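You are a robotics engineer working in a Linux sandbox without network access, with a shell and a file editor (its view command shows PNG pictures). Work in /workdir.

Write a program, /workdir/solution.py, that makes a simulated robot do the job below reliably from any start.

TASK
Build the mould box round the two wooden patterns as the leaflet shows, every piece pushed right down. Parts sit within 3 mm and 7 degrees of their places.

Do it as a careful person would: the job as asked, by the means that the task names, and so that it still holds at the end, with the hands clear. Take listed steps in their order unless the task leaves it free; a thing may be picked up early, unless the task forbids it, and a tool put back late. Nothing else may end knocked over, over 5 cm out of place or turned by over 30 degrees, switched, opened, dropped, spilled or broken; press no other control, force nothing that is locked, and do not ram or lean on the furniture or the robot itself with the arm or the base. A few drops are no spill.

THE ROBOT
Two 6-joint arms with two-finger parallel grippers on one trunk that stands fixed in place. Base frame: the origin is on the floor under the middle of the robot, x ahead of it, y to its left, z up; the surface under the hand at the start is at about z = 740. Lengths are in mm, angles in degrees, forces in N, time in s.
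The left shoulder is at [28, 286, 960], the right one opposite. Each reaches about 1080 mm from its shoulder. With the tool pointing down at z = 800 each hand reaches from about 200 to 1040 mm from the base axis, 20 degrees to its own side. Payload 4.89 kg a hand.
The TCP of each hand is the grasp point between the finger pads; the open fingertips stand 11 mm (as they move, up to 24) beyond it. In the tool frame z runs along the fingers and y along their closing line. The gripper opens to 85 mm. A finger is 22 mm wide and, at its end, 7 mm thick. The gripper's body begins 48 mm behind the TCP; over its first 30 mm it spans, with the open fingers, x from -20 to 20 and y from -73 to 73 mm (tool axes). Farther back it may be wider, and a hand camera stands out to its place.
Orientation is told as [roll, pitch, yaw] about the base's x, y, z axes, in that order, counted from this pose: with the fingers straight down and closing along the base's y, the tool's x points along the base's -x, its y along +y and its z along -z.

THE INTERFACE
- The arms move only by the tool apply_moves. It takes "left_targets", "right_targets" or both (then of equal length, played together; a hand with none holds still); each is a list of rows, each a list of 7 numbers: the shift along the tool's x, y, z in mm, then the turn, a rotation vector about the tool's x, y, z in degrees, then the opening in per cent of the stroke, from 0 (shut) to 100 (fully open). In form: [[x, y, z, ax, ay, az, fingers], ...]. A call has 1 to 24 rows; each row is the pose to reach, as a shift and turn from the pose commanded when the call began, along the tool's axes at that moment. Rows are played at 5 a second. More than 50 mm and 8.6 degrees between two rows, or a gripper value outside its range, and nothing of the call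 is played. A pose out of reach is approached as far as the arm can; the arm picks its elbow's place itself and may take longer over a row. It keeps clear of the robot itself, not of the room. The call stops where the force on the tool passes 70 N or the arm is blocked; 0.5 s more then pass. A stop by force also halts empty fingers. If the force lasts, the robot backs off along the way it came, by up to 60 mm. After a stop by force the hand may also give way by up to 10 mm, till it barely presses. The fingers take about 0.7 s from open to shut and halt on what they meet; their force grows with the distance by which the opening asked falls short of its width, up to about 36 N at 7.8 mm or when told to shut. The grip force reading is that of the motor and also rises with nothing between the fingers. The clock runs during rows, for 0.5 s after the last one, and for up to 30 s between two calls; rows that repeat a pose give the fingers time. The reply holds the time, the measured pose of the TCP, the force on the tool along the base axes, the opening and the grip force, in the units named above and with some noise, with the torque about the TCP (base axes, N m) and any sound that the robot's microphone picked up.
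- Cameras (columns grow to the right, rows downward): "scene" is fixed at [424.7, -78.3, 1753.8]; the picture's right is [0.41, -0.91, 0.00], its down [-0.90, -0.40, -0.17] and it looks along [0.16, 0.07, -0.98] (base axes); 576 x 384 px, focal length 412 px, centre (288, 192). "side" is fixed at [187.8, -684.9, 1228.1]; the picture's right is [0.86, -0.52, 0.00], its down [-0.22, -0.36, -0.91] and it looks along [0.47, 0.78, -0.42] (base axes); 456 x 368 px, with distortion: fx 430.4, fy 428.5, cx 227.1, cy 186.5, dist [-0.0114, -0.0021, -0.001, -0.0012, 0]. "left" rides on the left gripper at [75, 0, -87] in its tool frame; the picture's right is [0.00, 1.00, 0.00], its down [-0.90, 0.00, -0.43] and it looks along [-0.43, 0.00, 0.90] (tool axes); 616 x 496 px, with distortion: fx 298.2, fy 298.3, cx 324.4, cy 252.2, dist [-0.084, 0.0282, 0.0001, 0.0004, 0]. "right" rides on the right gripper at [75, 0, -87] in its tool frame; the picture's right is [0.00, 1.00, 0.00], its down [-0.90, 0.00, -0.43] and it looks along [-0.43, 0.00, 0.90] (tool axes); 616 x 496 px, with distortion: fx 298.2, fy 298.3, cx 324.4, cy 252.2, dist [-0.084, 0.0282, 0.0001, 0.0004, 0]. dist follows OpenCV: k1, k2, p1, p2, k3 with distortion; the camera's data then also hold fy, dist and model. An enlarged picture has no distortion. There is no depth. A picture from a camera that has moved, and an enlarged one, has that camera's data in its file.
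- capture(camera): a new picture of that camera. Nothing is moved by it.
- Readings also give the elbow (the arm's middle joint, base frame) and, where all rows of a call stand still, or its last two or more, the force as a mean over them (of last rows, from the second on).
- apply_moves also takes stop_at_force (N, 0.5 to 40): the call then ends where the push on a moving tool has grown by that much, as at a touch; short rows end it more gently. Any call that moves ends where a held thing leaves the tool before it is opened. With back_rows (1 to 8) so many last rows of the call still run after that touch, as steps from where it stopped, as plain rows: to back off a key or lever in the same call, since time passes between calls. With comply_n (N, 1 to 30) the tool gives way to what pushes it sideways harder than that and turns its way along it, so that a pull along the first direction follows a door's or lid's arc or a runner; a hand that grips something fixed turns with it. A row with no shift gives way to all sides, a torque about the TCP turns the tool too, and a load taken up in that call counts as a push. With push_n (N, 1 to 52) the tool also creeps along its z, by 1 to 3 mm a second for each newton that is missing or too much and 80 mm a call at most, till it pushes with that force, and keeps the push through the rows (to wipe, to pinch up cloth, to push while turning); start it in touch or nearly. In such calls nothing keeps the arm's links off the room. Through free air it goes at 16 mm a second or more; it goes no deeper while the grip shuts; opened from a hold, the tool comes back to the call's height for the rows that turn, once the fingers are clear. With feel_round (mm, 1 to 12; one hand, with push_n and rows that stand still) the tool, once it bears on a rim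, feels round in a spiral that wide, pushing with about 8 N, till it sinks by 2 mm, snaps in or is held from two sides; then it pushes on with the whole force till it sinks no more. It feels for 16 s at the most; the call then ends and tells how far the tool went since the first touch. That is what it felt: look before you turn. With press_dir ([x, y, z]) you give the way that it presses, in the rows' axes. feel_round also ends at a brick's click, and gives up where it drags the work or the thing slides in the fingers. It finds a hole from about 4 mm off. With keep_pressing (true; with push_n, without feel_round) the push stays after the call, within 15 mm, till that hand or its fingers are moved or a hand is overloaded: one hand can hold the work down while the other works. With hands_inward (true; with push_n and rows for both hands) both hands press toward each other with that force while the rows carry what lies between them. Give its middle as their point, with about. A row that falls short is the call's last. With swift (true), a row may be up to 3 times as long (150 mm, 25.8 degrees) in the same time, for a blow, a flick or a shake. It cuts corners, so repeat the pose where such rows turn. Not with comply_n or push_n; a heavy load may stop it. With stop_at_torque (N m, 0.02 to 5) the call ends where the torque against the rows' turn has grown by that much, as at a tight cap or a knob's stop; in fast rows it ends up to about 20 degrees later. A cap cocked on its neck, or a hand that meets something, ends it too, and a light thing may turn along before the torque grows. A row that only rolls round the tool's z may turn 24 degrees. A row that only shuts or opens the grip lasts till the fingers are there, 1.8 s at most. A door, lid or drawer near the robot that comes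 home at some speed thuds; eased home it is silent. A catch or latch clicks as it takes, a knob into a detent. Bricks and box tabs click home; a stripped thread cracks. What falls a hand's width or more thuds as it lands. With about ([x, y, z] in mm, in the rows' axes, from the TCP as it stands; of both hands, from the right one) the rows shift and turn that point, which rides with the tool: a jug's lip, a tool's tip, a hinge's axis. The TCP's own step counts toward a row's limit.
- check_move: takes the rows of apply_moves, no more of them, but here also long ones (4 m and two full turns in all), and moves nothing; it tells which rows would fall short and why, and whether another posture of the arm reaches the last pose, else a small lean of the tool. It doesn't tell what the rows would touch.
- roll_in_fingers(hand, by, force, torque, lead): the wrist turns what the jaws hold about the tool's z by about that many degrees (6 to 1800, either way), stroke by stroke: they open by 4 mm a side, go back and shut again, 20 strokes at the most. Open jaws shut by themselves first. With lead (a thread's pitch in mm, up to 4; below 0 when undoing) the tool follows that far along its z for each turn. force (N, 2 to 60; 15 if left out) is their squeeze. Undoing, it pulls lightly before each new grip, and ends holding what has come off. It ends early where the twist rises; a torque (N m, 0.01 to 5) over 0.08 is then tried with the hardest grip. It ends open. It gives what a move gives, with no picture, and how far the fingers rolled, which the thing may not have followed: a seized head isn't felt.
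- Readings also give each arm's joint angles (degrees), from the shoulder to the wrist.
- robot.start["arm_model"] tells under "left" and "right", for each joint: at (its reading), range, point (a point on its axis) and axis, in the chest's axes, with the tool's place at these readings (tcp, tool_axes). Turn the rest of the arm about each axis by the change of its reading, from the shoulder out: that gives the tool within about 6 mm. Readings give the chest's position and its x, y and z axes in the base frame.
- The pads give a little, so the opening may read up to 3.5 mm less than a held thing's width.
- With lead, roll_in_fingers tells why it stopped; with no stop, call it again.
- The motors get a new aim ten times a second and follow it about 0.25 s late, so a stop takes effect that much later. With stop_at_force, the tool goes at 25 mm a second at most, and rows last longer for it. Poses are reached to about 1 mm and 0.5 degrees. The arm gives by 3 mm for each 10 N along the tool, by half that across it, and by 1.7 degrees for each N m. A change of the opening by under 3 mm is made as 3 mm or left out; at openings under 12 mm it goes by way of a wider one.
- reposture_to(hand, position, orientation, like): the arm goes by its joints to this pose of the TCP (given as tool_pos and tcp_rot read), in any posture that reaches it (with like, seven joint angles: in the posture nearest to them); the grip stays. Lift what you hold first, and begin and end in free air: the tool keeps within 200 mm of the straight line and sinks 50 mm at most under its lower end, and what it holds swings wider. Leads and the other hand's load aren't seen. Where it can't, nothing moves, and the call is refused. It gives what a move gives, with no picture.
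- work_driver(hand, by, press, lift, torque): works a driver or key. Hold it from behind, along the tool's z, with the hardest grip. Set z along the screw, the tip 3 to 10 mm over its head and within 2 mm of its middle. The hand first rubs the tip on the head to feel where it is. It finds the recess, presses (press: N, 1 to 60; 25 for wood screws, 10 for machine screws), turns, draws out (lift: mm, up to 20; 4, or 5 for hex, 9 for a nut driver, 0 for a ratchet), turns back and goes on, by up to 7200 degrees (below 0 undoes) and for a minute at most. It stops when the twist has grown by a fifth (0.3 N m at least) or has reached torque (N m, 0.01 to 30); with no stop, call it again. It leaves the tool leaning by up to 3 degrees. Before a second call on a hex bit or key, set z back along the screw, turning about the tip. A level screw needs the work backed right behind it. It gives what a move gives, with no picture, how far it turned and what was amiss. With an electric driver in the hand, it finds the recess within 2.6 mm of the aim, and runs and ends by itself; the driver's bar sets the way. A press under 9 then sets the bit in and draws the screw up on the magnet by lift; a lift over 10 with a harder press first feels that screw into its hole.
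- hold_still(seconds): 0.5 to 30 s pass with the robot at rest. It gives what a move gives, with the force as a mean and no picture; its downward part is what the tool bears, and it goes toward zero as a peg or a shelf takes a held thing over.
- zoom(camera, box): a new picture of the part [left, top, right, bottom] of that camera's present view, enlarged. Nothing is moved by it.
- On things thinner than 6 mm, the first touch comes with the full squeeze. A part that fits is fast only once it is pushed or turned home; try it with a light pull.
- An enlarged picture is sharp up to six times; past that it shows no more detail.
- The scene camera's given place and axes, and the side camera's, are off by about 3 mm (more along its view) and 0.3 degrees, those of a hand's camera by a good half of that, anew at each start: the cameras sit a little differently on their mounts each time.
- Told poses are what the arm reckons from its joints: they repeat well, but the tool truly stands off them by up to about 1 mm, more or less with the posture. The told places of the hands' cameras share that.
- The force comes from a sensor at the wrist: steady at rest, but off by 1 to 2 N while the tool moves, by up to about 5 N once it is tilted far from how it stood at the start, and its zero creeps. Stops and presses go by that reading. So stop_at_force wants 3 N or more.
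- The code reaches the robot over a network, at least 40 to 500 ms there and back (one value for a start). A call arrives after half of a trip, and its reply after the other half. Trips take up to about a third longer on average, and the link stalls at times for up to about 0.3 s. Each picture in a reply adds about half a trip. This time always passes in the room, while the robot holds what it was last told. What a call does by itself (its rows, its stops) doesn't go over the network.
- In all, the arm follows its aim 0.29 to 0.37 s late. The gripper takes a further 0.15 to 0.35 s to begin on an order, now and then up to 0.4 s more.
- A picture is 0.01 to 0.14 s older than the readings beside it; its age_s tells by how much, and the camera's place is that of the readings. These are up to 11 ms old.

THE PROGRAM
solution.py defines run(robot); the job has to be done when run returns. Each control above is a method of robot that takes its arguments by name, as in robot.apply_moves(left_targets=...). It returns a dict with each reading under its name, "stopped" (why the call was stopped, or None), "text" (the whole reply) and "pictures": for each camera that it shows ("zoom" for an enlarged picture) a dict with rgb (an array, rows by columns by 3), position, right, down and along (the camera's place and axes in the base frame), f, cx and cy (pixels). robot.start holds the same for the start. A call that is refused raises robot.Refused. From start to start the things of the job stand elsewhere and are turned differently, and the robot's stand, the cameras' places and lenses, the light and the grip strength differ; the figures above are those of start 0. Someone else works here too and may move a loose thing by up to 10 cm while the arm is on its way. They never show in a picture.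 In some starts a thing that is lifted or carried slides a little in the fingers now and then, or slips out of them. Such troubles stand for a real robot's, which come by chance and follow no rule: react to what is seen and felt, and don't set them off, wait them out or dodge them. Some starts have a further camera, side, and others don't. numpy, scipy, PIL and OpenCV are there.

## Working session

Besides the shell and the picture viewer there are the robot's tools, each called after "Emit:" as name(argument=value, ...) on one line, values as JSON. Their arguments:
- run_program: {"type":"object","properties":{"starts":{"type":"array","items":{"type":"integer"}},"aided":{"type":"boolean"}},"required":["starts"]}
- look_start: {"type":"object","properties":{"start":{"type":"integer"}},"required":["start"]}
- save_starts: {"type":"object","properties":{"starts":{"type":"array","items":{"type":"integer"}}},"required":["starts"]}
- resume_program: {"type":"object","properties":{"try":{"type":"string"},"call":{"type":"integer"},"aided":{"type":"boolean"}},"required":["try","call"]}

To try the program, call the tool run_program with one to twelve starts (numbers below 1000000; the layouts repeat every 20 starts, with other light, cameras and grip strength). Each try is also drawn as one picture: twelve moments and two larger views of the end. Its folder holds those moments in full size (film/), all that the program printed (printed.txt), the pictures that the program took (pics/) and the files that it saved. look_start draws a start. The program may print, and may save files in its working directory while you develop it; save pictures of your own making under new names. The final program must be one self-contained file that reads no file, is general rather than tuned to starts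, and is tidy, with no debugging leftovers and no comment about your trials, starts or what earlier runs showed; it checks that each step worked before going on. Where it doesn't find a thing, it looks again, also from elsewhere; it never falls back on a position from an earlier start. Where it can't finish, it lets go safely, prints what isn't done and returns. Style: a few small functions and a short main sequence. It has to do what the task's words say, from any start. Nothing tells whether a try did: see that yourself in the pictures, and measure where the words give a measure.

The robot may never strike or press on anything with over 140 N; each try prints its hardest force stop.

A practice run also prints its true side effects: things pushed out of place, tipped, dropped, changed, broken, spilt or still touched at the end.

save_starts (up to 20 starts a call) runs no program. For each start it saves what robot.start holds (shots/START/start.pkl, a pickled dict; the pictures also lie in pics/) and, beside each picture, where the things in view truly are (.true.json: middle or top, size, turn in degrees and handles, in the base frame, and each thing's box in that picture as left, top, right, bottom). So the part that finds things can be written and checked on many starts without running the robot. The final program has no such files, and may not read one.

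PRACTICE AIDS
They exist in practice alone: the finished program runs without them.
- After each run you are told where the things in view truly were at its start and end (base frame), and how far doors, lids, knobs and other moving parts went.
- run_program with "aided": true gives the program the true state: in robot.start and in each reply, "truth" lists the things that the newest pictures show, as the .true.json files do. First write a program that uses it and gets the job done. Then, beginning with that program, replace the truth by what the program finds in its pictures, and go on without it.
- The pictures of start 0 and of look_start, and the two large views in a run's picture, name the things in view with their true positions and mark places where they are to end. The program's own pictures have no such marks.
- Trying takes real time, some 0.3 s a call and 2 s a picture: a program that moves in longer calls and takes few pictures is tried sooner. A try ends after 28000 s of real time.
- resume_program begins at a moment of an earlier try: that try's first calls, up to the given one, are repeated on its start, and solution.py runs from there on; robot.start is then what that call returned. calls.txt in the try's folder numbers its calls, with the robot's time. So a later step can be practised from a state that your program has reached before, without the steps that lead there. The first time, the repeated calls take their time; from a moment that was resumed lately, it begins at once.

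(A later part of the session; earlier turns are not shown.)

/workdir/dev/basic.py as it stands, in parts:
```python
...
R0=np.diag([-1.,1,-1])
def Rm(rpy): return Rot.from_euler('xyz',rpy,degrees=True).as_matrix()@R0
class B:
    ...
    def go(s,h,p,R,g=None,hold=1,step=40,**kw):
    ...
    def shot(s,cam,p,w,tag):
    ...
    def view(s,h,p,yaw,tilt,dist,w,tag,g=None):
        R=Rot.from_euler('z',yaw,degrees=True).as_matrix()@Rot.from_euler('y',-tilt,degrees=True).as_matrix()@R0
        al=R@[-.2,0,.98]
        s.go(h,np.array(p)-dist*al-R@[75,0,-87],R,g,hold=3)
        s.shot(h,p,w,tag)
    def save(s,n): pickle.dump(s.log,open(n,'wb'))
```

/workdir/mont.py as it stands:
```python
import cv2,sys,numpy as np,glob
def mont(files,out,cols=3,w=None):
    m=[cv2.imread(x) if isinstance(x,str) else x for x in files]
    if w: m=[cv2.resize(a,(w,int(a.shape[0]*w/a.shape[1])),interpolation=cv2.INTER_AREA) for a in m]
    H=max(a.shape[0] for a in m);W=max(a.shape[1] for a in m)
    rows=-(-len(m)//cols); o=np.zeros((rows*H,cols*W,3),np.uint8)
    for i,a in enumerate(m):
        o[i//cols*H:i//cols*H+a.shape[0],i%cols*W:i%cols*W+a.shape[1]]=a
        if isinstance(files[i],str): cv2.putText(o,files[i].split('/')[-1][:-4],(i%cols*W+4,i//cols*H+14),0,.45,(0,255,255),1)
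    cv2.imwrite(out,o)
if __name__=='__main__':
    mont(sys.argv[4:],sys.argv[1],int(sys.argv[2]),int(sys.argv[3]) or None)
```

View /tmp/a.png

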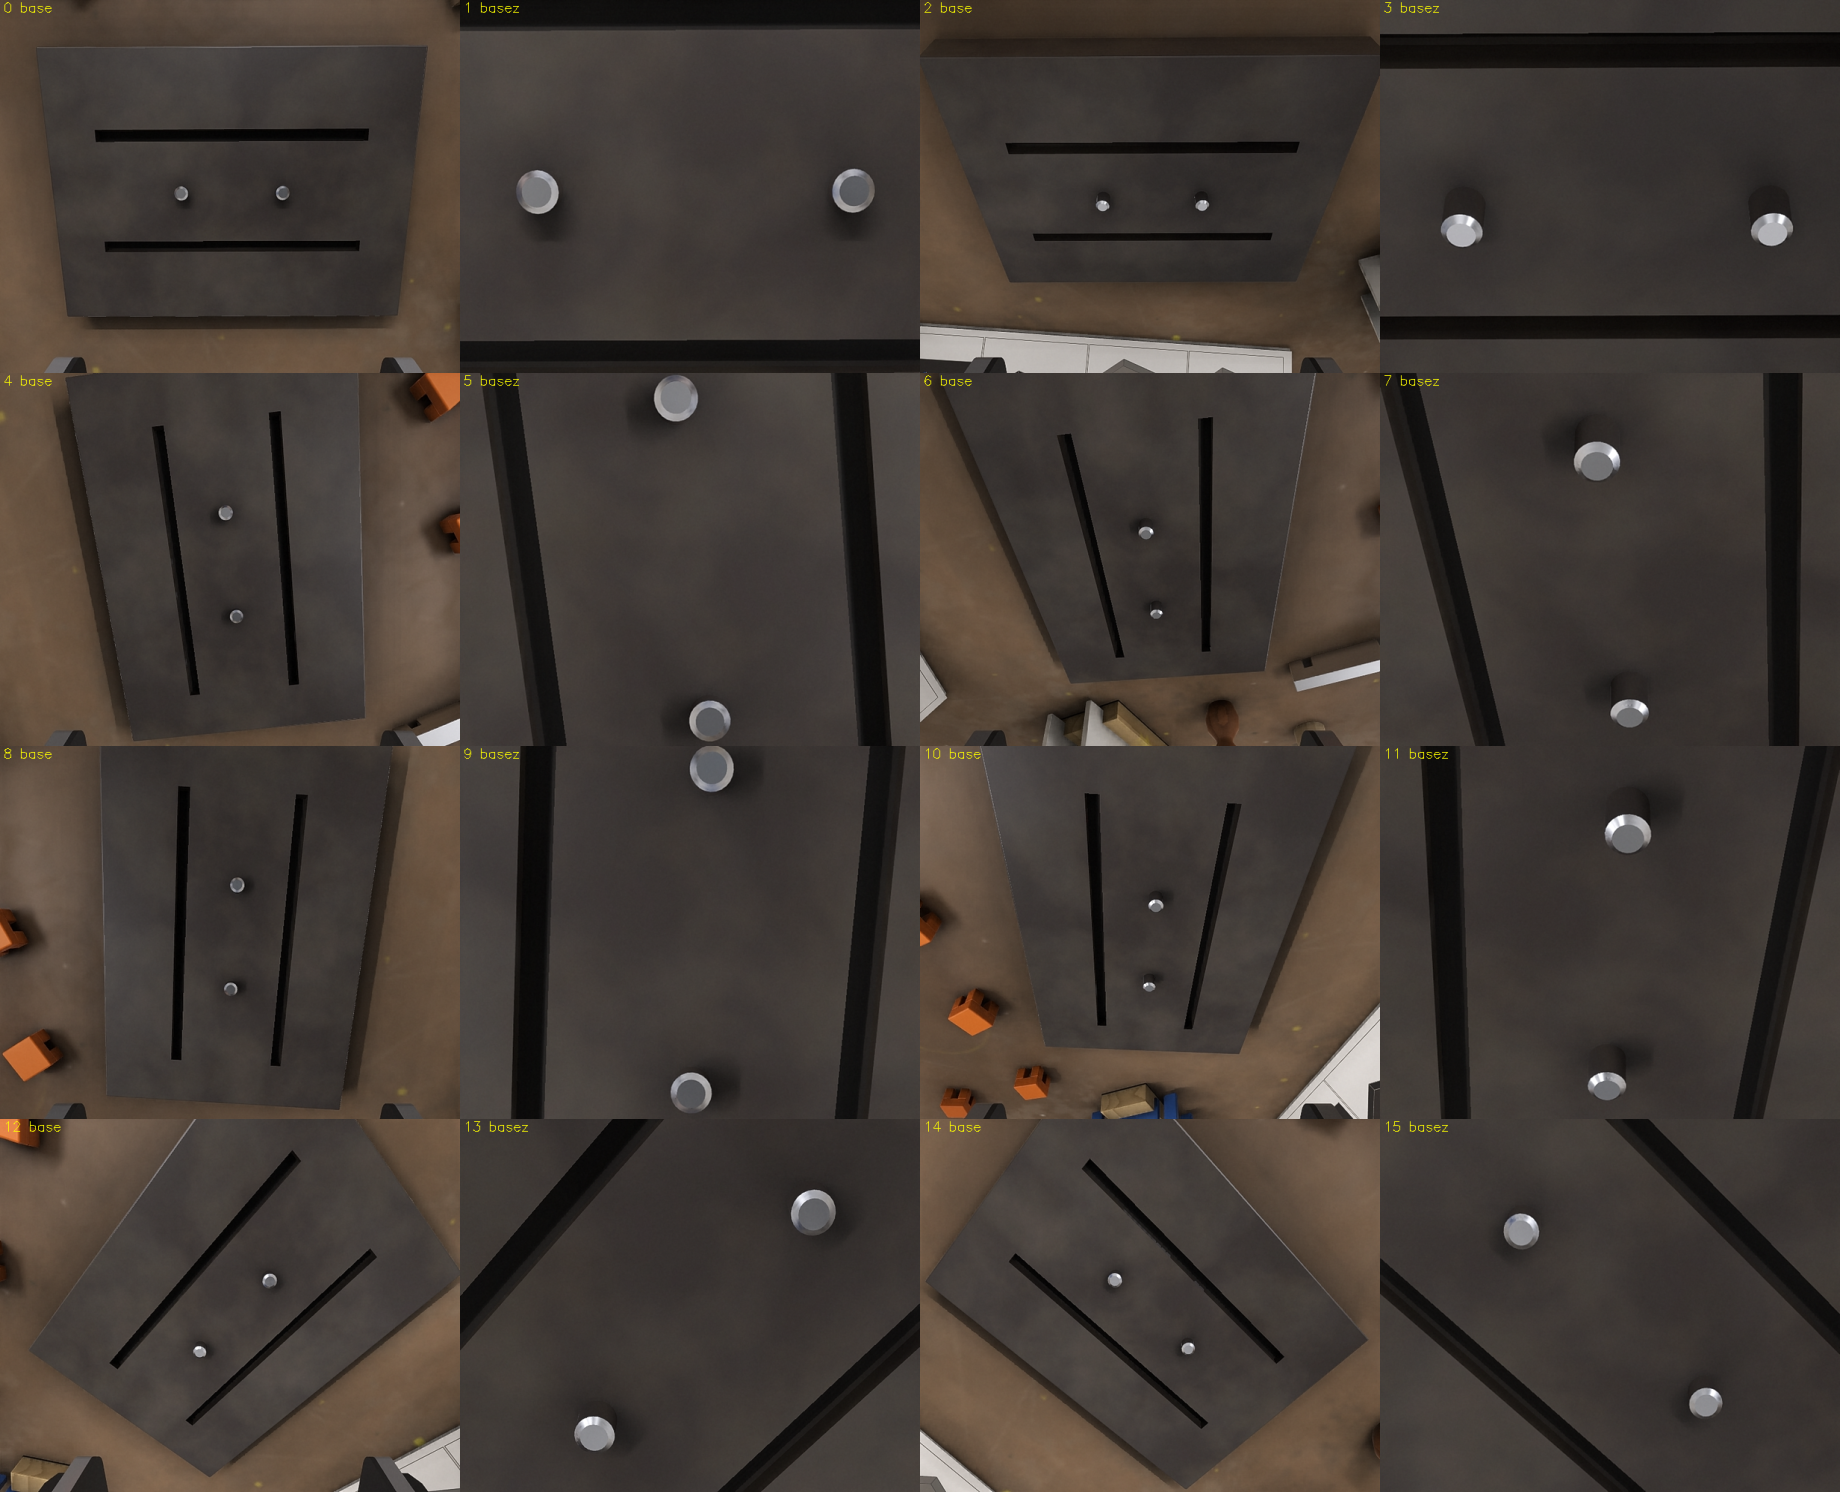

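View /tmp/b.png

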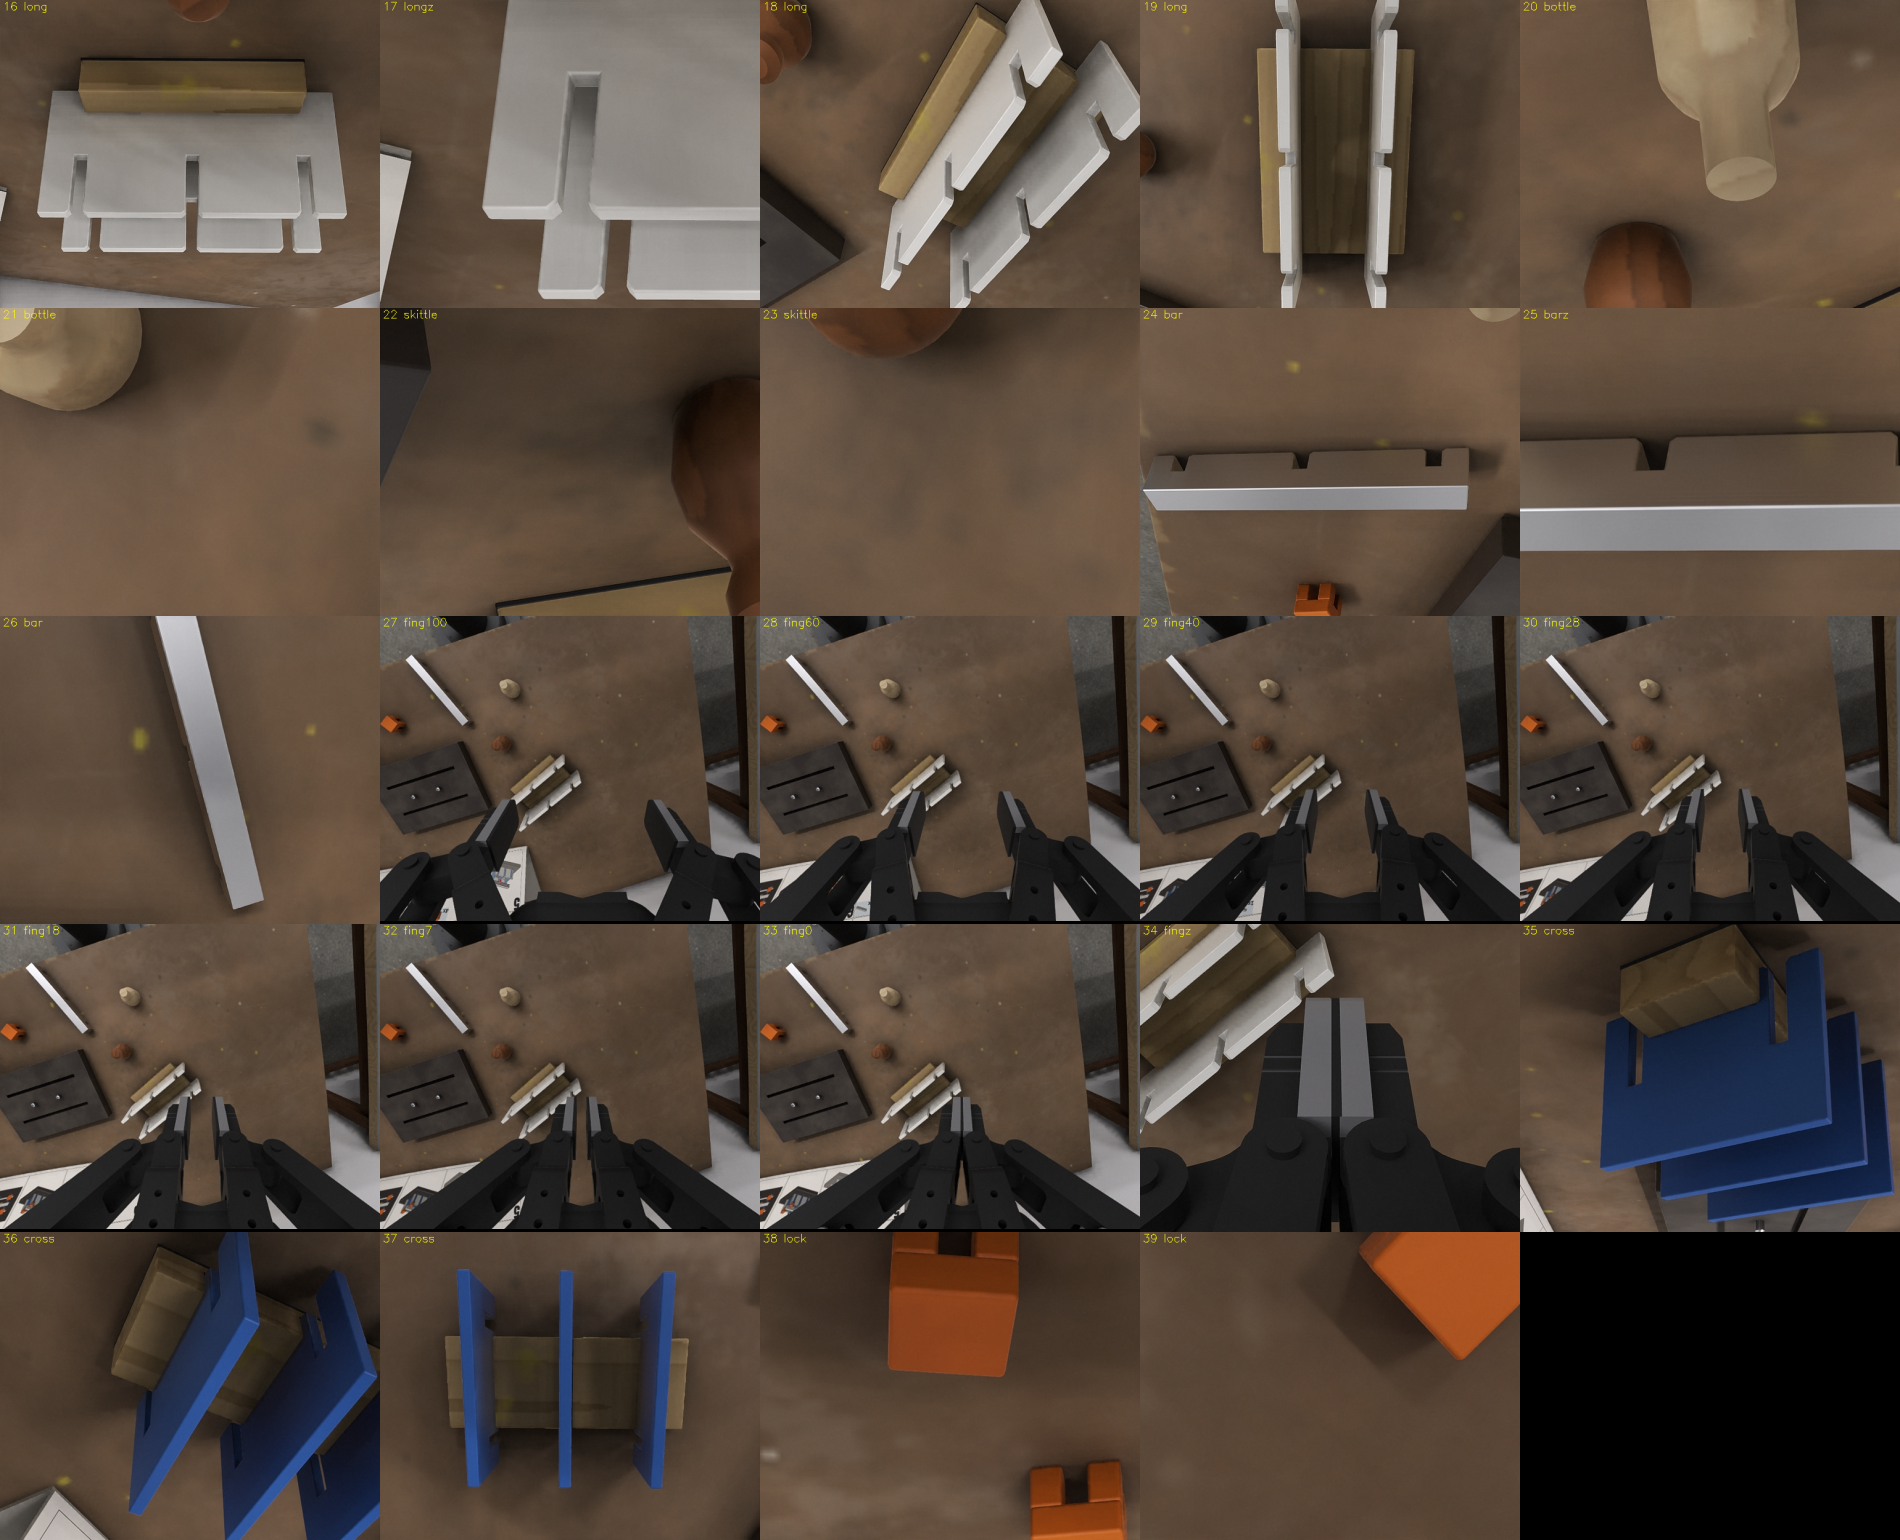

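```bash
cd /workdir; cat > dev/meas.py <<'E'
import numpy as np, cv2, pickle
from scipy.spatial.transform import Rotation as Rot
def T(p=(0,0,0),rv=(0,0,0)):
    M=np.eye(4); M[:3,:3]=Rot.from_rotvec(rv,degrees=True).as_matrix(); M[:3,3]=p; return M
def camT(c):
    M=np.eye(4); M[:3,:3]=Rot.from_matrix(np.c_[c['right'],c['down'],c['along']]).as_matrix(); M[:3,3]=c['position']; return M
def proj(c,M,P):
    q=(P-M[:3,3])@M[:3,:3]
    return q[:,:2]/q[:,2:]*c['f']+[c['cx'],c['cy']]
def seg(a,b,n,m=.06):
    a,b=np.array(a,float),np.array(b,float); t=np.linspace(m,1-m,n)[:,None]
    return np.c_[a+(b-a)*t,np.tile((b-a)/np.linalg.norm(b-a),(n,1))]
def rect(x0,x1,y0,y1,z,nx,ny,m=.1):
    return np.vstack([seg((x0,y0,z),(x1,y0,z),nx),seg((x1,y0,z),(x1,y1,z),ny,m),seg((x1,y1,z),(x0,y1,z),nx),seg((x0,y1,z),(x0,y0,z),ny,m)])
def prep(c):
    c['im']=cv2.GaussianBlur((c['rgb'].astype(np.float32)/255),(0,0),.7)
def search(c,uv,n,r):
    s=np.arange(-r-1,r+1.01,.5)
    X=uv[:,None,:]+s[None,:,None]*n[:,None,:]
    p=cv2.remap(c['im'],X[...,0].astype('f4'),X[...,1].astype('f4'),cv2.INTER_CUBIC,borderMode=cv2.BORDER_REPLICATE)
    g=np.linalg.norm(p[:,2:]-p[:,:-2],axis=2); s=s[1:-1]
    k=np.clip(np.argmax(g*np.exp(-.5*(s/r)**2),1),1,len(s)-2); i=np.arange(len(k))
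    for _ in range(2): k=np.clip(k+np.argmax(np.c_[g[i,k-1],g[i,k],g[i,k+1]],1)-1,1,len(s)-2)
    a,b,d=g[i,k-1],g[i,k],g[i,k+1]
    off=s[k]+.5*np.clip(.5*(a-d)/np.minimum(a-2*b+d,-1e-9),-1,1)
    H,W=c['im'].shape[:2]
    ok=(b>.012)&(uv[:,0]>3)&(uv[:,0]<W-3)&(uv[:,1]>3)&(uv[:,1]<H-3)
    return off,ok
def fit(views,x0,sig,fn,ranges=(12,8,5,3,2,2,2)):
    x=np.array(x0,float); sig=np.array(sig,float)
    def pr(x):
        out=[]
        for c,(M,E) in zip(views,fn(x)):
            a=proj(c,M,E[:,:3]); t=proj(c,M,E[:,:3]+E[:,3:]*.1)-a; t/=np.linalg.norm(t,axis=1)[:,None]
            out.append((a,np.c_[-t[:,1],t[:,0]]))
        return out
    for r in ranges:
        o=pr(x); m=[search(c,a,n,r) for c,(a,n) in zip(views,o)]
        off=np.concatenate([a for a,b in m]); ok=np.concatenate([b for a,b in m])
        A=np.vstack([a for a,n in o]); N=np.vstack([n for a,n in o])
        J=np.array([((np.vstack([a for a,n in pr(x+np.eye(len(x))[i]*1e-3)])-A)*N).sum(1)/1e-3 for i in range(len(x))]).T
        dx=np.zeros(len(x))
        for _ in range(8):
            e=off-J@dx; w=ok/(1+(e/(r/4))**2)**2
            dx=np.linalg.solve(J.T@(J*w[:,None])+np.diag(1/sig**2),J.T@(w*off)-(x-x0)/sig**2)
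        x+=dx
    e=off-J@dx; k=0; st=[]
    for a,n in o:
        ee=e[k:k+len(a)][ok[k:k+len(a)]]; k+=len(a); st.append((len(ee),round(float(np.median(abs(ee))),2) if len(ee) else 0))
    return x,st,o
def draw(c,a,k=2):
    m=cv2.resize(cv2.cvtColor(c['rgb'],cv2.COLOR_RGB2BGR),None,fx=k,fy=k,interpolation=cv2.INTER_CUBIC)
    for u,v in a: cv2.circle(m,(int(((u+.5)*k-.5)*16),int(((v+.5)*k-.5)*16)),16,(0,255,0),-1,cv2.LINE_AA,4)
    return m
E
cat > /tmp/a.py <<'E'
import sys; sys.path[:0]=['.','dev']
from meas import *
from mont import mont
np.set_printoptions(precision=2,suppress=True,linewidth=200)
L=pickle.load(open('runs/005_start0/geo.pkl','rb'))
for c in L: prep(c); c['M']=camT(c)
V=L[0:16:2]
def edges(d):
    gy,gw,gl,a,b=d
    return np.vstack([rect(-a,a,-b,b,0,30,20),rect(-gl,gl,gy-gw/2,gy+gw/2,0,25,5,.25),rect(-gl,gl,-gy-gw/2,-gy+gw/2,0,25,5,.25)])
def app(M,E): return np.c_[E[:,:3]@M[:3,:3].T+M[:3,3],E[:,3:]@M[:3,:3].T]
def fn(x):
    E=app(T(x[:3],(0,0,x[3])),edges(x[10:15]))
    return [(c['M']@T(x[4:7],x[7:10]),E) for c in V]
x0=[640,27,764,-84,0,0,0,0,0,0,33,7,81,110,80]
x,st,o=fit(V,x0,[10]*4+[3]*3+[.5]*3+[2]*5,fn)
print(x,st)
cal=T(x[4:7],x[7:10]); pickle.dump(cal,open('/tmp/cal.pkl','wb'))
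# per view residual pose
for c in V:
    y,s,_=fit([c],[0]*6,[10]*6,lambda y:[(c['M']@cal,app(T(x[:3],(0,0,x[3]))@T(y[:3],y[3:]),edges(x[10:15])))],(4,3,2,2))
    print(y,s)
mont([draw(c,a,1) for c,(a,n) in zip(V,o)][:6],'/tmp/a.png',3)
E
python3 /tmp/a.py
```

```text
[640.24  26.43 765.93 -83.73  -0.74   0.26   0.77   0.11  -0.08  -0.09  32.94   6.68  80.35 109.44  79.6 ] [(220, 0.22), (220, 0.22), (198, 0.34), (199, 0.32), (199, 0.13), (199, 0.22), (206, 0.21), (209, 0.32)]
[-0.08  0.    0.29 -0.27 -0.04 -0.  ] [(220, 0.14)]
[-0.09 -0.17  0.05 -0.35 -0.07  0.  ] [(220, 0.15)]
[-0.21 -0.16  0.24 -0.12 -0.35 -0.03] [(198, 0.1)]
[-0.35  0.19 -0.16 -0.14 -0.26 -0.03] [(199, 0.14)]
[ 0.1  -0.    0.15 -0.11  0.13 -0.02] [(199, 0.11)]
[-0.    0.1   0.03 -0.18  0.14 -0.01] [(199, 0.16)]
[ 0.06 -0.02  0.06 -0.47 -0.01 -0.1 ] [(206, 0.11)]
[-0.08  0.12  0.29 -0.53 -0.14  0.05] [(209, 0.1)]
```

```bash
cd /workdir; cat > /tmp/a.py <<'E'
import sys; sys.path[:0]=['.','dev']
from meas import *
from mont import mont
np.set_printoptions(precision=2,suppress=True,linewidth=200)
L=pickle.load(open('runs/005_start0/geo.pkl','rb'))
def app(M,E): return np.c_[E[:,:3]@M[:3,:3].T+M[:3,3],E[:,3:]@M[:3,:3].T]
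for sh in (0,-.5):
  for c in L: prep(c); c['M']=camT(c); c['cx']+=sh; c['cy']+=sh
  V=L[0:16]
  def edges(d):
    gy,gw,gl,a,b=d
    return np.vstack([rect(-gl,gl,gy-gw/2,gy+gw/2,0,25,8,.25),rect(-gl,gl,-gy-gw/2,-gy+gw/2,0,25,8,.25)])
  def fn(x):
    E=app(T(x[:3],(0,0,x[3])),edges(x[10:15]))
    return [(c['M']@T(x[4:7],x[7:10]),E) for c in V]
  x0=[640.2,26.4,766,-83.7,-.7,.3,.8,0.1,-.1,-.1,33,6.8,80.4,110,80]
  x,st,o=fit(V,x0,[10]*4+[3]*3+[.5]*3+[2]*5,fn,(6,4,3,3,3))
  print(x,st)
  cal=T(x[4:7],x[7:10]); pickle.dump(cal,open('/tmp/cal.pkl','wb'))
  for c in V[::2]:
    y,s,_=fit([c],[0]*6,[10]*6,lambda y:[(c['M']@cal,app(T(x[:3],(0,0,x[3]))@T(y[:3],y[3:]),edges(x[10:15])))],(4,3,2,2))
    print(y,s)
def ortho(c,M,x0,x1,y0,y1,k,cal=cal):
    X,Y=np.meshgrid(np.arange(x0,x1,1/k),np.arange(y1,y0,-1/k))
    P=np.c_[X.ravel(),Y.ravel(),0*X.ravel()]@M[:3,:3].T+M[:3,3]
    uv=proj(c,c['M']@cal,P).astype('f4')
    m=cv2.remap(cv2.cvtColor(c['rgb'],cv2.COLOR_RGB2BGR),uv[:,0].reshape(X.shape),uv[:,1].reshape(X.shape),cv2.INTER_CUBIC)
    return m
cv2.imwrite('/tmp/a.png',cv2.resize(cv2.cvtColor(L[17]['rgb'],cv2.COLOR_RGB2BGR),None,fx=2,fy=2,interpolation=cv2.INTER_CUBIC))
E
python3 /tmp/a.py
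```

```text
[640.31  26.46 766.02 -83.62  -1.06   0.14   0.74   0.09  -0.    -0.15  32.93   6.75  80.33 110.    80.  ] [(132, 0.33), (30, 0.24), (132, 0.45), (61, 0.63), (132, 0.43), (48, 1.88), (132, 0.23), (59, 0.16), (132, 0.17), (48, 0.16), (132, 0.11), (59, 0.58), (132, 0.39), (35, 0.18), (132, 0.15), (52, 0.18)]
[-0.04 -0.12  0.36 -0.31  0.04 -0.04] [(132, 0.15)]
[-0.06 -0.35  0.11 -0.32 -0.13 -0.04] [(132, 0.08)]
[-0.11 -0.22  0.12 -0.15 -0.22 -0.04] [(132, 0.06)]
[-0.16  0.1   0.01 -0.07 -0.22 -0.03] [(132, 0.07)]
[ 0.06 -0.11  0.    0.03  0.06 -0.04] [(132, 0.08)]
[-0.13 -0.01  0.23 -0.12  0.1  -0.01] [(132, 0.07)]
[ 0.16 -0.19  0.05 -0.22  0.05 -0.07] [(132, 0.09)]
[-0.13 -0.03  0.3  -0.37 -0.18 -0.01] [(132, 0.09)]
[640.2   26.43 766.1  -83.61  -1.27   0.43   0.81   0.2    0.    -0.17  32.93   6.74  80.33 110.    80.  ] [(132, 0.15), (31, 0.2), (132, 0.29), (61, 1.27), (132, 0.2), (48, 0.25), (132, 0.46), (60, 1.68), (132, 0.07), (48, 0.25), (132, 0.23), (59, 0.33), (132, 0.16), (35, 0.21), (132, 0.13), (52, 0.26)]
[-0.06  0.01  0.35 -0.38  0.04 -0.03] [(132, 0.13)]
[-0.06 -0.25  0.08 -0.36 -0.1  -0.01] [(132, 0.08)]
[-0.14 -0.11  0.14 -0.14 -0.31 -0.02] [(132, 0.07)]
[-0.13  0.21  0.03 -0.12 -0.28  0.02] [(132, 0.07)]
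[ 0.07  0.02  0.03  0.01  0.16 -0.02] [(132, 0.07)]
[-0.19  0.1   0.24 -0.08  0.17  0.03] [(132, 0.07)]
[ 0.2  -0.03  0.09 -0.24  0.14 -0.03] [(132, 0.08)]
[-0.04 -0.01  0.29 -0.44 -0.22  0.01] [(132, 0.08)]
```

View /tmp/a.png

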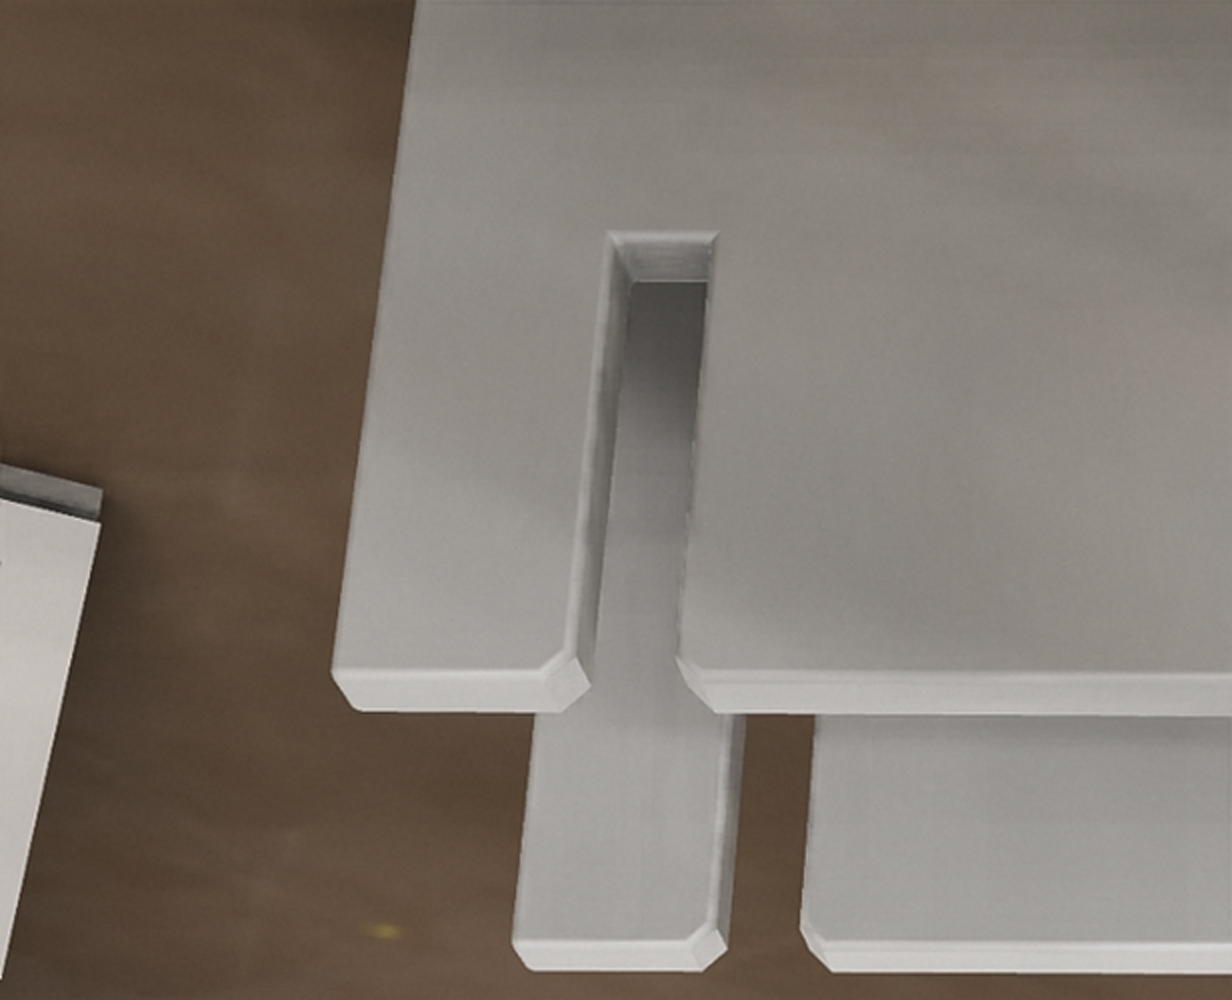

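```bash
cd /workdir; cat dev/basic.py > solution.py; cat >> solution.py <<'E'
def run(robot):
    b=B(robot)
    r=robot.check_move(left_targets=[[150,0,150,0,40,0,100],[300,0,150,0,50,0,100]]); print(r)
    r=robot.check_move(left_targets=[[10,0,10,0,0,0,100]]); print(r)
    b.go('left',[535,300,1000],R0)
    # right camera looks level, toward +y
    Ro=Rm([0,-64.6,90])
    b.go('right',[520,-250,1000],Rm([0,-30,90]))
    b.go('right',[520,-200,1010],Ro)
    S=np.array([520,30,980.])
    b.go('left',S,Rm([0,0,90]))
    for g in (100,60,40,28,18,7,0):
        b.go('left',S,Rm([0,0,90]),g,hold=8); b.shot('right',S+[0,0,40],210,'f%d'%g)
    b.shot('right',S+[0,0,-5],80,'f0z')
    b.go('left',S,Rm([0,0,0]),28,hold=8); b.shot('right',S+[0,0,50],280,'fside'); b.shot('right',S+[0,0,0],90,'fsidez')
    def pick(xy,yaw,z,g,tag,w,dz,under=False):
        b.go('left',[*xy,900],Rm([0,0,yaw]),g,hold=4)
        b.go('left',[*xy,z],Rm([0,0,yaw]),g,step=15,stop_at_force=15)
        b.go('left',[*xy,z],Rm([0,0,yaw]),0,hold=6)
        b.go('left',[*xy,z+130],Rm([0,0,yaw]),0,step=15)
        b.shot('left',[*xy,z+110],170,tag+'own')
        b.go('left',S+[0,0,20],R0,0,hold=3); b.shot('right',S+[0,0,20+dz],w,tag)
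        if under:
            b.go('left',S+[0,0,20],Rm([-45,0,0]),0,hold=3); b.shot('right',S+[0,-45,-25],w,tag+'under')
        b.go('left',S+[0,0,20],Rm([0,0,90]),0,hold=3); b.shot('right',S+[0,0,20+dz],w,tag+'90')
        b.go('left',[*xy,z+130],Rm([0,0,yaw]),0)
        b.go('left',[*xy,z+10],Rm([0,0,yaw]),0,step=20)
        b.go('left',[*xy,z+.3],Rm([0,0,yaw]),0,step=15,stop_at_force=10)
        b.go('left',[*xy,z+.3],Rm([0,0,yaw]),g,hold=6)
        b.go('left',[*xy,900],Rm([0,0,yaw]),g)
    pick([468,259],0,808,50,'bottle',110,-35,True)
    pick([570,216],30,808,50,'skittle',110,-35,True)
    pick([488,3],34,776,50,'lock',70,-25,True)
    pick([449,121],25,774,50,'bar',180,-25,True)
    pick([661,267],-60,828,30,'long',190,-45,True)
    b.go('left',[535,450,1050],R0)
    b.go('right',[600,-300,1000],Rm([0,0,35]))
    b.view('right',[713,-278,785],125,50,280,130,'cross')
    b.view('right',[713,-278,785],110,50,280,130,'cross')
    b.go('right',[600,-300,1000],Rm([0,0,35]))
    b.save('geo.pkl')
E
```

```text
(no output)
```

Emit:
run_program(starts=[0])

```text
start 0: the program ran to its end; ended at 223 s after 111 calls; force stops 0; side effects: none; picture: runs/006_start0/film.png
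truly, at the start (base frame, mm): mould box base middle [640.0, 27.0, 758.0], turned -84.0 degrees; bottle pattern middle [468.0, 259.0, 770.0], turned -3.0 degrees; skittle pattern middle [570.0, 216.0, 770.0], turned -24.0 degrees; long wall middle [661.0, 267.0, 785.0], turned -60.0 degrees; long wall middle [703.0, 290.0, 785.0], turned -60.0 degrees; cross wall middle [660.0, -202.0, 781.0], turned 35.0 degrees; cross wall middle [687.0, -240.0, 781.0], turned 35.0 degrees; cross wall middle [713.0, -278.0, 781.0], turned 35.0 degrees; hold-down bar middle [449.0, 121.0, 751.0], turned 25.0 degrees; corner lock middle [516.0, -76.0, 751.0], turned 41.0 degrees; corner lock middle [557.0, -171.0, 751.0], turned 24.0 degrees; corner lock middle [488.0, 3.0, 751.0], turned -56.0 degrees; corner lock middle [478.0, -223.0, 751.0], turned -82.0 degrees; cross wall rack middle [687.0, -240.0, 751.0], turned -55.0 degrees; long wall rack middle [682.0, 278.0, 751.0], turned -60.0 degrees; leaflet middle [929.0, -18.0, 873.0], turned -91.0 degrees
truly, at the end (base frame, mm): mould box base middle [640.0, 27.0, 758.0], turned -84.0 degrees; bottle pattern middle [467.0, 258.0, 770.0], turned -4.0 degrees; skittle pattern middle [571.0, 216.0, 770.0], turned -23.0 degrees; long wall middle [661.0, 267.0, 785.0], turned -60.0 degrees; long wall middle [703.0, 290.0, 785.0], turned -60.0 degrees; cross wall middle [660.0, -202.0, 781.0], turned 35.0 degrees; cross wall middle [687.0, -240.0, 781.0], turned 35.0 degrees; cross wall middle [713.0, -278.0, 781.0], turned 35.0 degrees; hold-down bar middle [449.0, 121.0, 751.0], turned 25.0 degrees; corner lock middle [516.0, -76.0, 751.0], turned 41.0 degrees; corner lock middle [557.0, -171.0, 751.0], turned 24.0 degrees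; corner lock middle [488.0, 3.0, 751.0], turned -56.0 degrees; corner lock middle [478.0, -223.0, 751.0], turned -82.0 degrees; cross wall rack middle [687.0, -240.0, 751.0], turned -55.0 degrees; long wall rack middle [682.0, 279.0, 751.0], turned -60.0 degrees
0.04, -0.01] 16.0 35.5
left [449. 121. 784.] None [449.4, 120.8, 784.0] [-0.1, 0.1, 25.0] [-0.7, -0.4, -1.0] [0.05, -0.08, -0.01] 16.0 36.6
left [449.  121.  774.3] None [449.4, 120.6, 775.3] [0.0, 0.1, 25.0] [-0.9, 0.1, 1.5] [0.04, -0.16, 0.03] 16.0 36.1
left [449.  121.  774.3] None [449.4, 120.7, 774.1] [0.0, 0.0, 25.0] [-0.9, -0.3, 0.7] [0.0, -0.13, 0.0] 42.8 0.1
left [449. 121. 900.] None [448.8, 120.9, 900.2] [-0.1, 0.0, 25.0] [-1.0, -0.2, 0.1] [0.0, -0.13, -0.02] 42.8 0.2
left [661. 267. 900.] None [661.3, 266.8, 900.0] [-0.1, -0.1, -59.9] [-0.5, -0.3, 0.2] [0.01, -0.08, -0.03] 25.5 0.0
left [661. 267. 828.] None [661.3, 266.8, 828.5] [-0.1, -0.1, -59.9] [-0.6, 0.0, 0.5] [-0.04, -0.09, -0.01] 25.5 0.2
left [661. 267. 828.] None [661.4, 266.8, 828.5] [-0.1, -0.1, -59.9] [-0.5, 0.0, 0.8] [-0.05, -0.09, -0.01] 6.0 34.9
left [661. 267. 958.] None [660.8, 266.9, 957.9] [-0.1, -0.1, -59.9] [-0.2, 0.0, -1.0] [-0.02, -0.05, -0.04] 6.0 34.8
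left [ 520.   30. 1000.] None [520.1, 29.6, 999.8] [0.0, 0.2, -0.2] [0.0, -0.1, -0.7] [-0.02, 0.03, -0.01] 6.0 34.9
left [ 520.   30. 1000.] None [520.2, 29.5, 1000.1] [-45.1, 0.1, 0.1] [-2.1, -1.3, -0.6] [0.14, -0.21, 0.16] 6.0 35.2
left [ 520.   30. 1000.] None [520.3, 29.8, 999.9] [0.0, 0.0, 90.1] [-0.4, -0.7, -0.2] [0.08, -0.05, 0.0] 6.0 34.9
left [661. 267. 958.] None [661.1, 266.8, 958.1] [0.4, -0.1, -60.0] [-0.9, -0.2, -0.6] [0.01, -0.15, -0.03] 6.0 34.9
left [661. 267. 838.] None [660.9, 266.9, 837.7] [-0.1, -0.1, -59.9] [-0.4, -0.3, -0.7] [0.02, -0.08, -0.02] 6.0 35.5
left [661.  267.  828.3] None [661.0, 266.9, 828.5] [-0.1, -0.1, -59.9] [-1.1, -0.5, 0.1] [0.01, -0.16, -0.01] 6.0 35.3
left [661.  267.  828.3] None [661.0, 266.9, 828.6] [-0.1, -0.1, -59.9] [-1.0, -0.7, 0.2] [0.05, -0.16, -0.01] 26.0 0.1
left [661. 267. 900.] None [660.7, 266.6, 900.1] [-0.1, -0.1, -59.9] [-0.7, -0.3, -0.2] [0.04, -0.11, -0.03] 26.0 0.0
left [ 535.  450. 1050.] None [534.1, 450.0, 1050.3] [0.0, 0.0, 0.0] [0.2, -0.3, -0.4] [0.01, 0.02, -0.02] 26.0 0.3
right [ 600. -300. 1000.] None [599.9, -299.4, 1000.2] [0.0, -0.3, 35.0] [-0.1, 0.3, -0.3] [-0.07, 0.0, -0.01] 85.2 0.1
right [ 788.3 -385.6  920. ] None [788.7, -385.4, 920.2] [-0.2, -50.1, 125.1] [-0.3, -0.7, 0.7] [0.05, -0.14, -0.05] 85.2 0.1
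right [ 757.9 -401.4  920. ] None [757.3, -400.8, 920.2] [0.1, -50.1, 109.9] [0.7, -0.9, 0.0] [0.15, 0.04, 0.02] 85.2 0.1
right [ 600. -300. 1000.] None [600.0, -300.0, 1000.3] [-0.2, 0.0, 35.1] [0.0, -0.3, -0.6] [0.03, -0.02, -0.02] 85.2 0.1
```

```bash
cd /workdir; head -2 runs/006_start0/printed.txt; sed -n 15,32p runs/006_start0/printed.txt; python3 - <<'E'
import pickle,cv2,sys
sys.path.insert(0,'.')
from mont import mont
L=pickle.load(open('runs/006_start0/geo.pkl','rb'))
ims=[]
for i,c in enumerate(L):
    m=cv2.cvtColor(c['rgb'],cv2.COLOR_RGB2BGR).copy(); cv2.putText(m,f"{i} {c['tag']}",(4,16),0,.6,(0,255,255),1); ims.append(m)
mont([ims[i] for i in (0,2,3,5,6,7,8,9)],'/tmp/a.png',4,460); mont(ims[10:],'/tmp/b.png',4,380)
E
```

```text
{'stopped': None, 'text': 'every row is in reach', 'every row is in reach': '', 'pictures': {}}
{'stopped': None, 'text': 'every row is in reach', 'every row is in reach': '', 'pictures': {}}
left [468. 259. 900.] None [467.7, 258.6, 899.5] [-0.1, -0.1, 0.2] [0.1, -0.7, -0.1] [0.08, 0.01, 0.01] 42.8 0.0
left [468. 259. 808.] None [467.9, 258.3, 807.9] [-0.1, -0.1, 0.2] [-0.2, -0.2, 0.5] [-0.02, -0.03, 0.0] 42.8 0.0
left [468. 259. 808.] None [467.9, 258.3, 807.9] [-0.1, -0.1, 0.2] [-0.5, 0.1, 0.5] [-0.04, -0.08, 0.01] 13.5 35.6
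left [468. 259. 938.] None [467.5, 258.6, 937.9] [-0.1, -0.1, 0.2] [-0.2, -0.1, -0.6] [-0.03, -0.03, -0.02] 13.5 35.7
left [ 520.   30. 1000.] None [520.0, 30.0, 999.4] [-0.1, -0.1, 0.2] [-0.1, -0.1, 0.0] [-0.03, -0.03, -0.01] 13.5 35.8
left [ 520.   30. 1000.] None [519.9, 29.7, 999.9] [-44.8, 0.1, 0.3] [-1.7, -1.8, -0.3] [0.16, -0.19, 0.14] 13.5 36.1
left [ 520.   30. 1000.] None [519.8, 29.7, 999.8] [-0.1, 0.0, 90.0] [-0.3, -0.5, -0.6] [0.05, -0.04, 0.02] 13.5 36.1
left [468. 259. 938.] None [467.9, 258.8, 938.2] [0.1, 0.0, 0.1] [-0.5, -0.6, -0.1] [0.06, -0.08, -0.01] 13.5 36.4
left [468. 259. 818.] None [467.6, 257.8, 818.0] [0.1, 0.0, 0.1] [-0.1, -0.3, -0.1] [0.03, -0.02, 0.0] 13.5 35.7
left [468.  259.  808.3] None [467.5, 258.3, 808.5] [0.1, 0.0, 0.1] [-0.8, -0.3, 0.2] [0.03, -0.08, 0.0] 13.5 35.9
left [468.  259.  808.3] None [467.5, 258.3, 808.6] [0.1, 0.0, 0.1] [-0.4, -0.1, 0.4] [-0.01, -0.03, 0.0] 42.0 0.0
left [468. 259. 900.] None [467.8, 258.4, 899.7] [0.1, 0.0, 0.1] [-0.4, -0.3, -0.3] [0.03, -0.05, -0.04] 42.0 0.1
left [570. 216. 900.] None [569.6, 215.6, 899.7] [0.0, -0.2, 30.0] [-0.6, 0.2, 0.2] [-0.08, -0.08, -0.02] 42.0 0.1
left [570. 216. 808.] None [569.8, 215.6, 808.1] [0.0, -0.2, 30.0] [-0.9, -0.2, 0.2] [0.0, -0.14, 0.0] 42.0 0.0
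left [570. 216. 808.] None [569.8, 215.6, 808.2] [0.0, -0.2, 30.0] [-0.5, -0.3, 0.2] [0.02, -0.1, -0.01] 20.8 36.1
left [570. 216. 938.] None [569.8, 215.6, 937.7] [0.0, -0.2, 30.0] [-0.3, -0.2, -1.1] [0.0, -0.04, -0.02] 20.8 35.8
left [ 520.   30. 1000.] None [519.9, 29.9, 1000.3] [0.2, 0.0, 0.0] [-0.4, 0.0, -0.5] [-0.03, -0.07, -0.03] 20.8 35.1
left [ 520.   30. 1000.] None [520.2, 30.1, 1000.0] [-45.1, 0.1, 0.1] [-2.0, -1.3, -0.4] [0.08, -0.23, 0.18] 20.8 35.8
```

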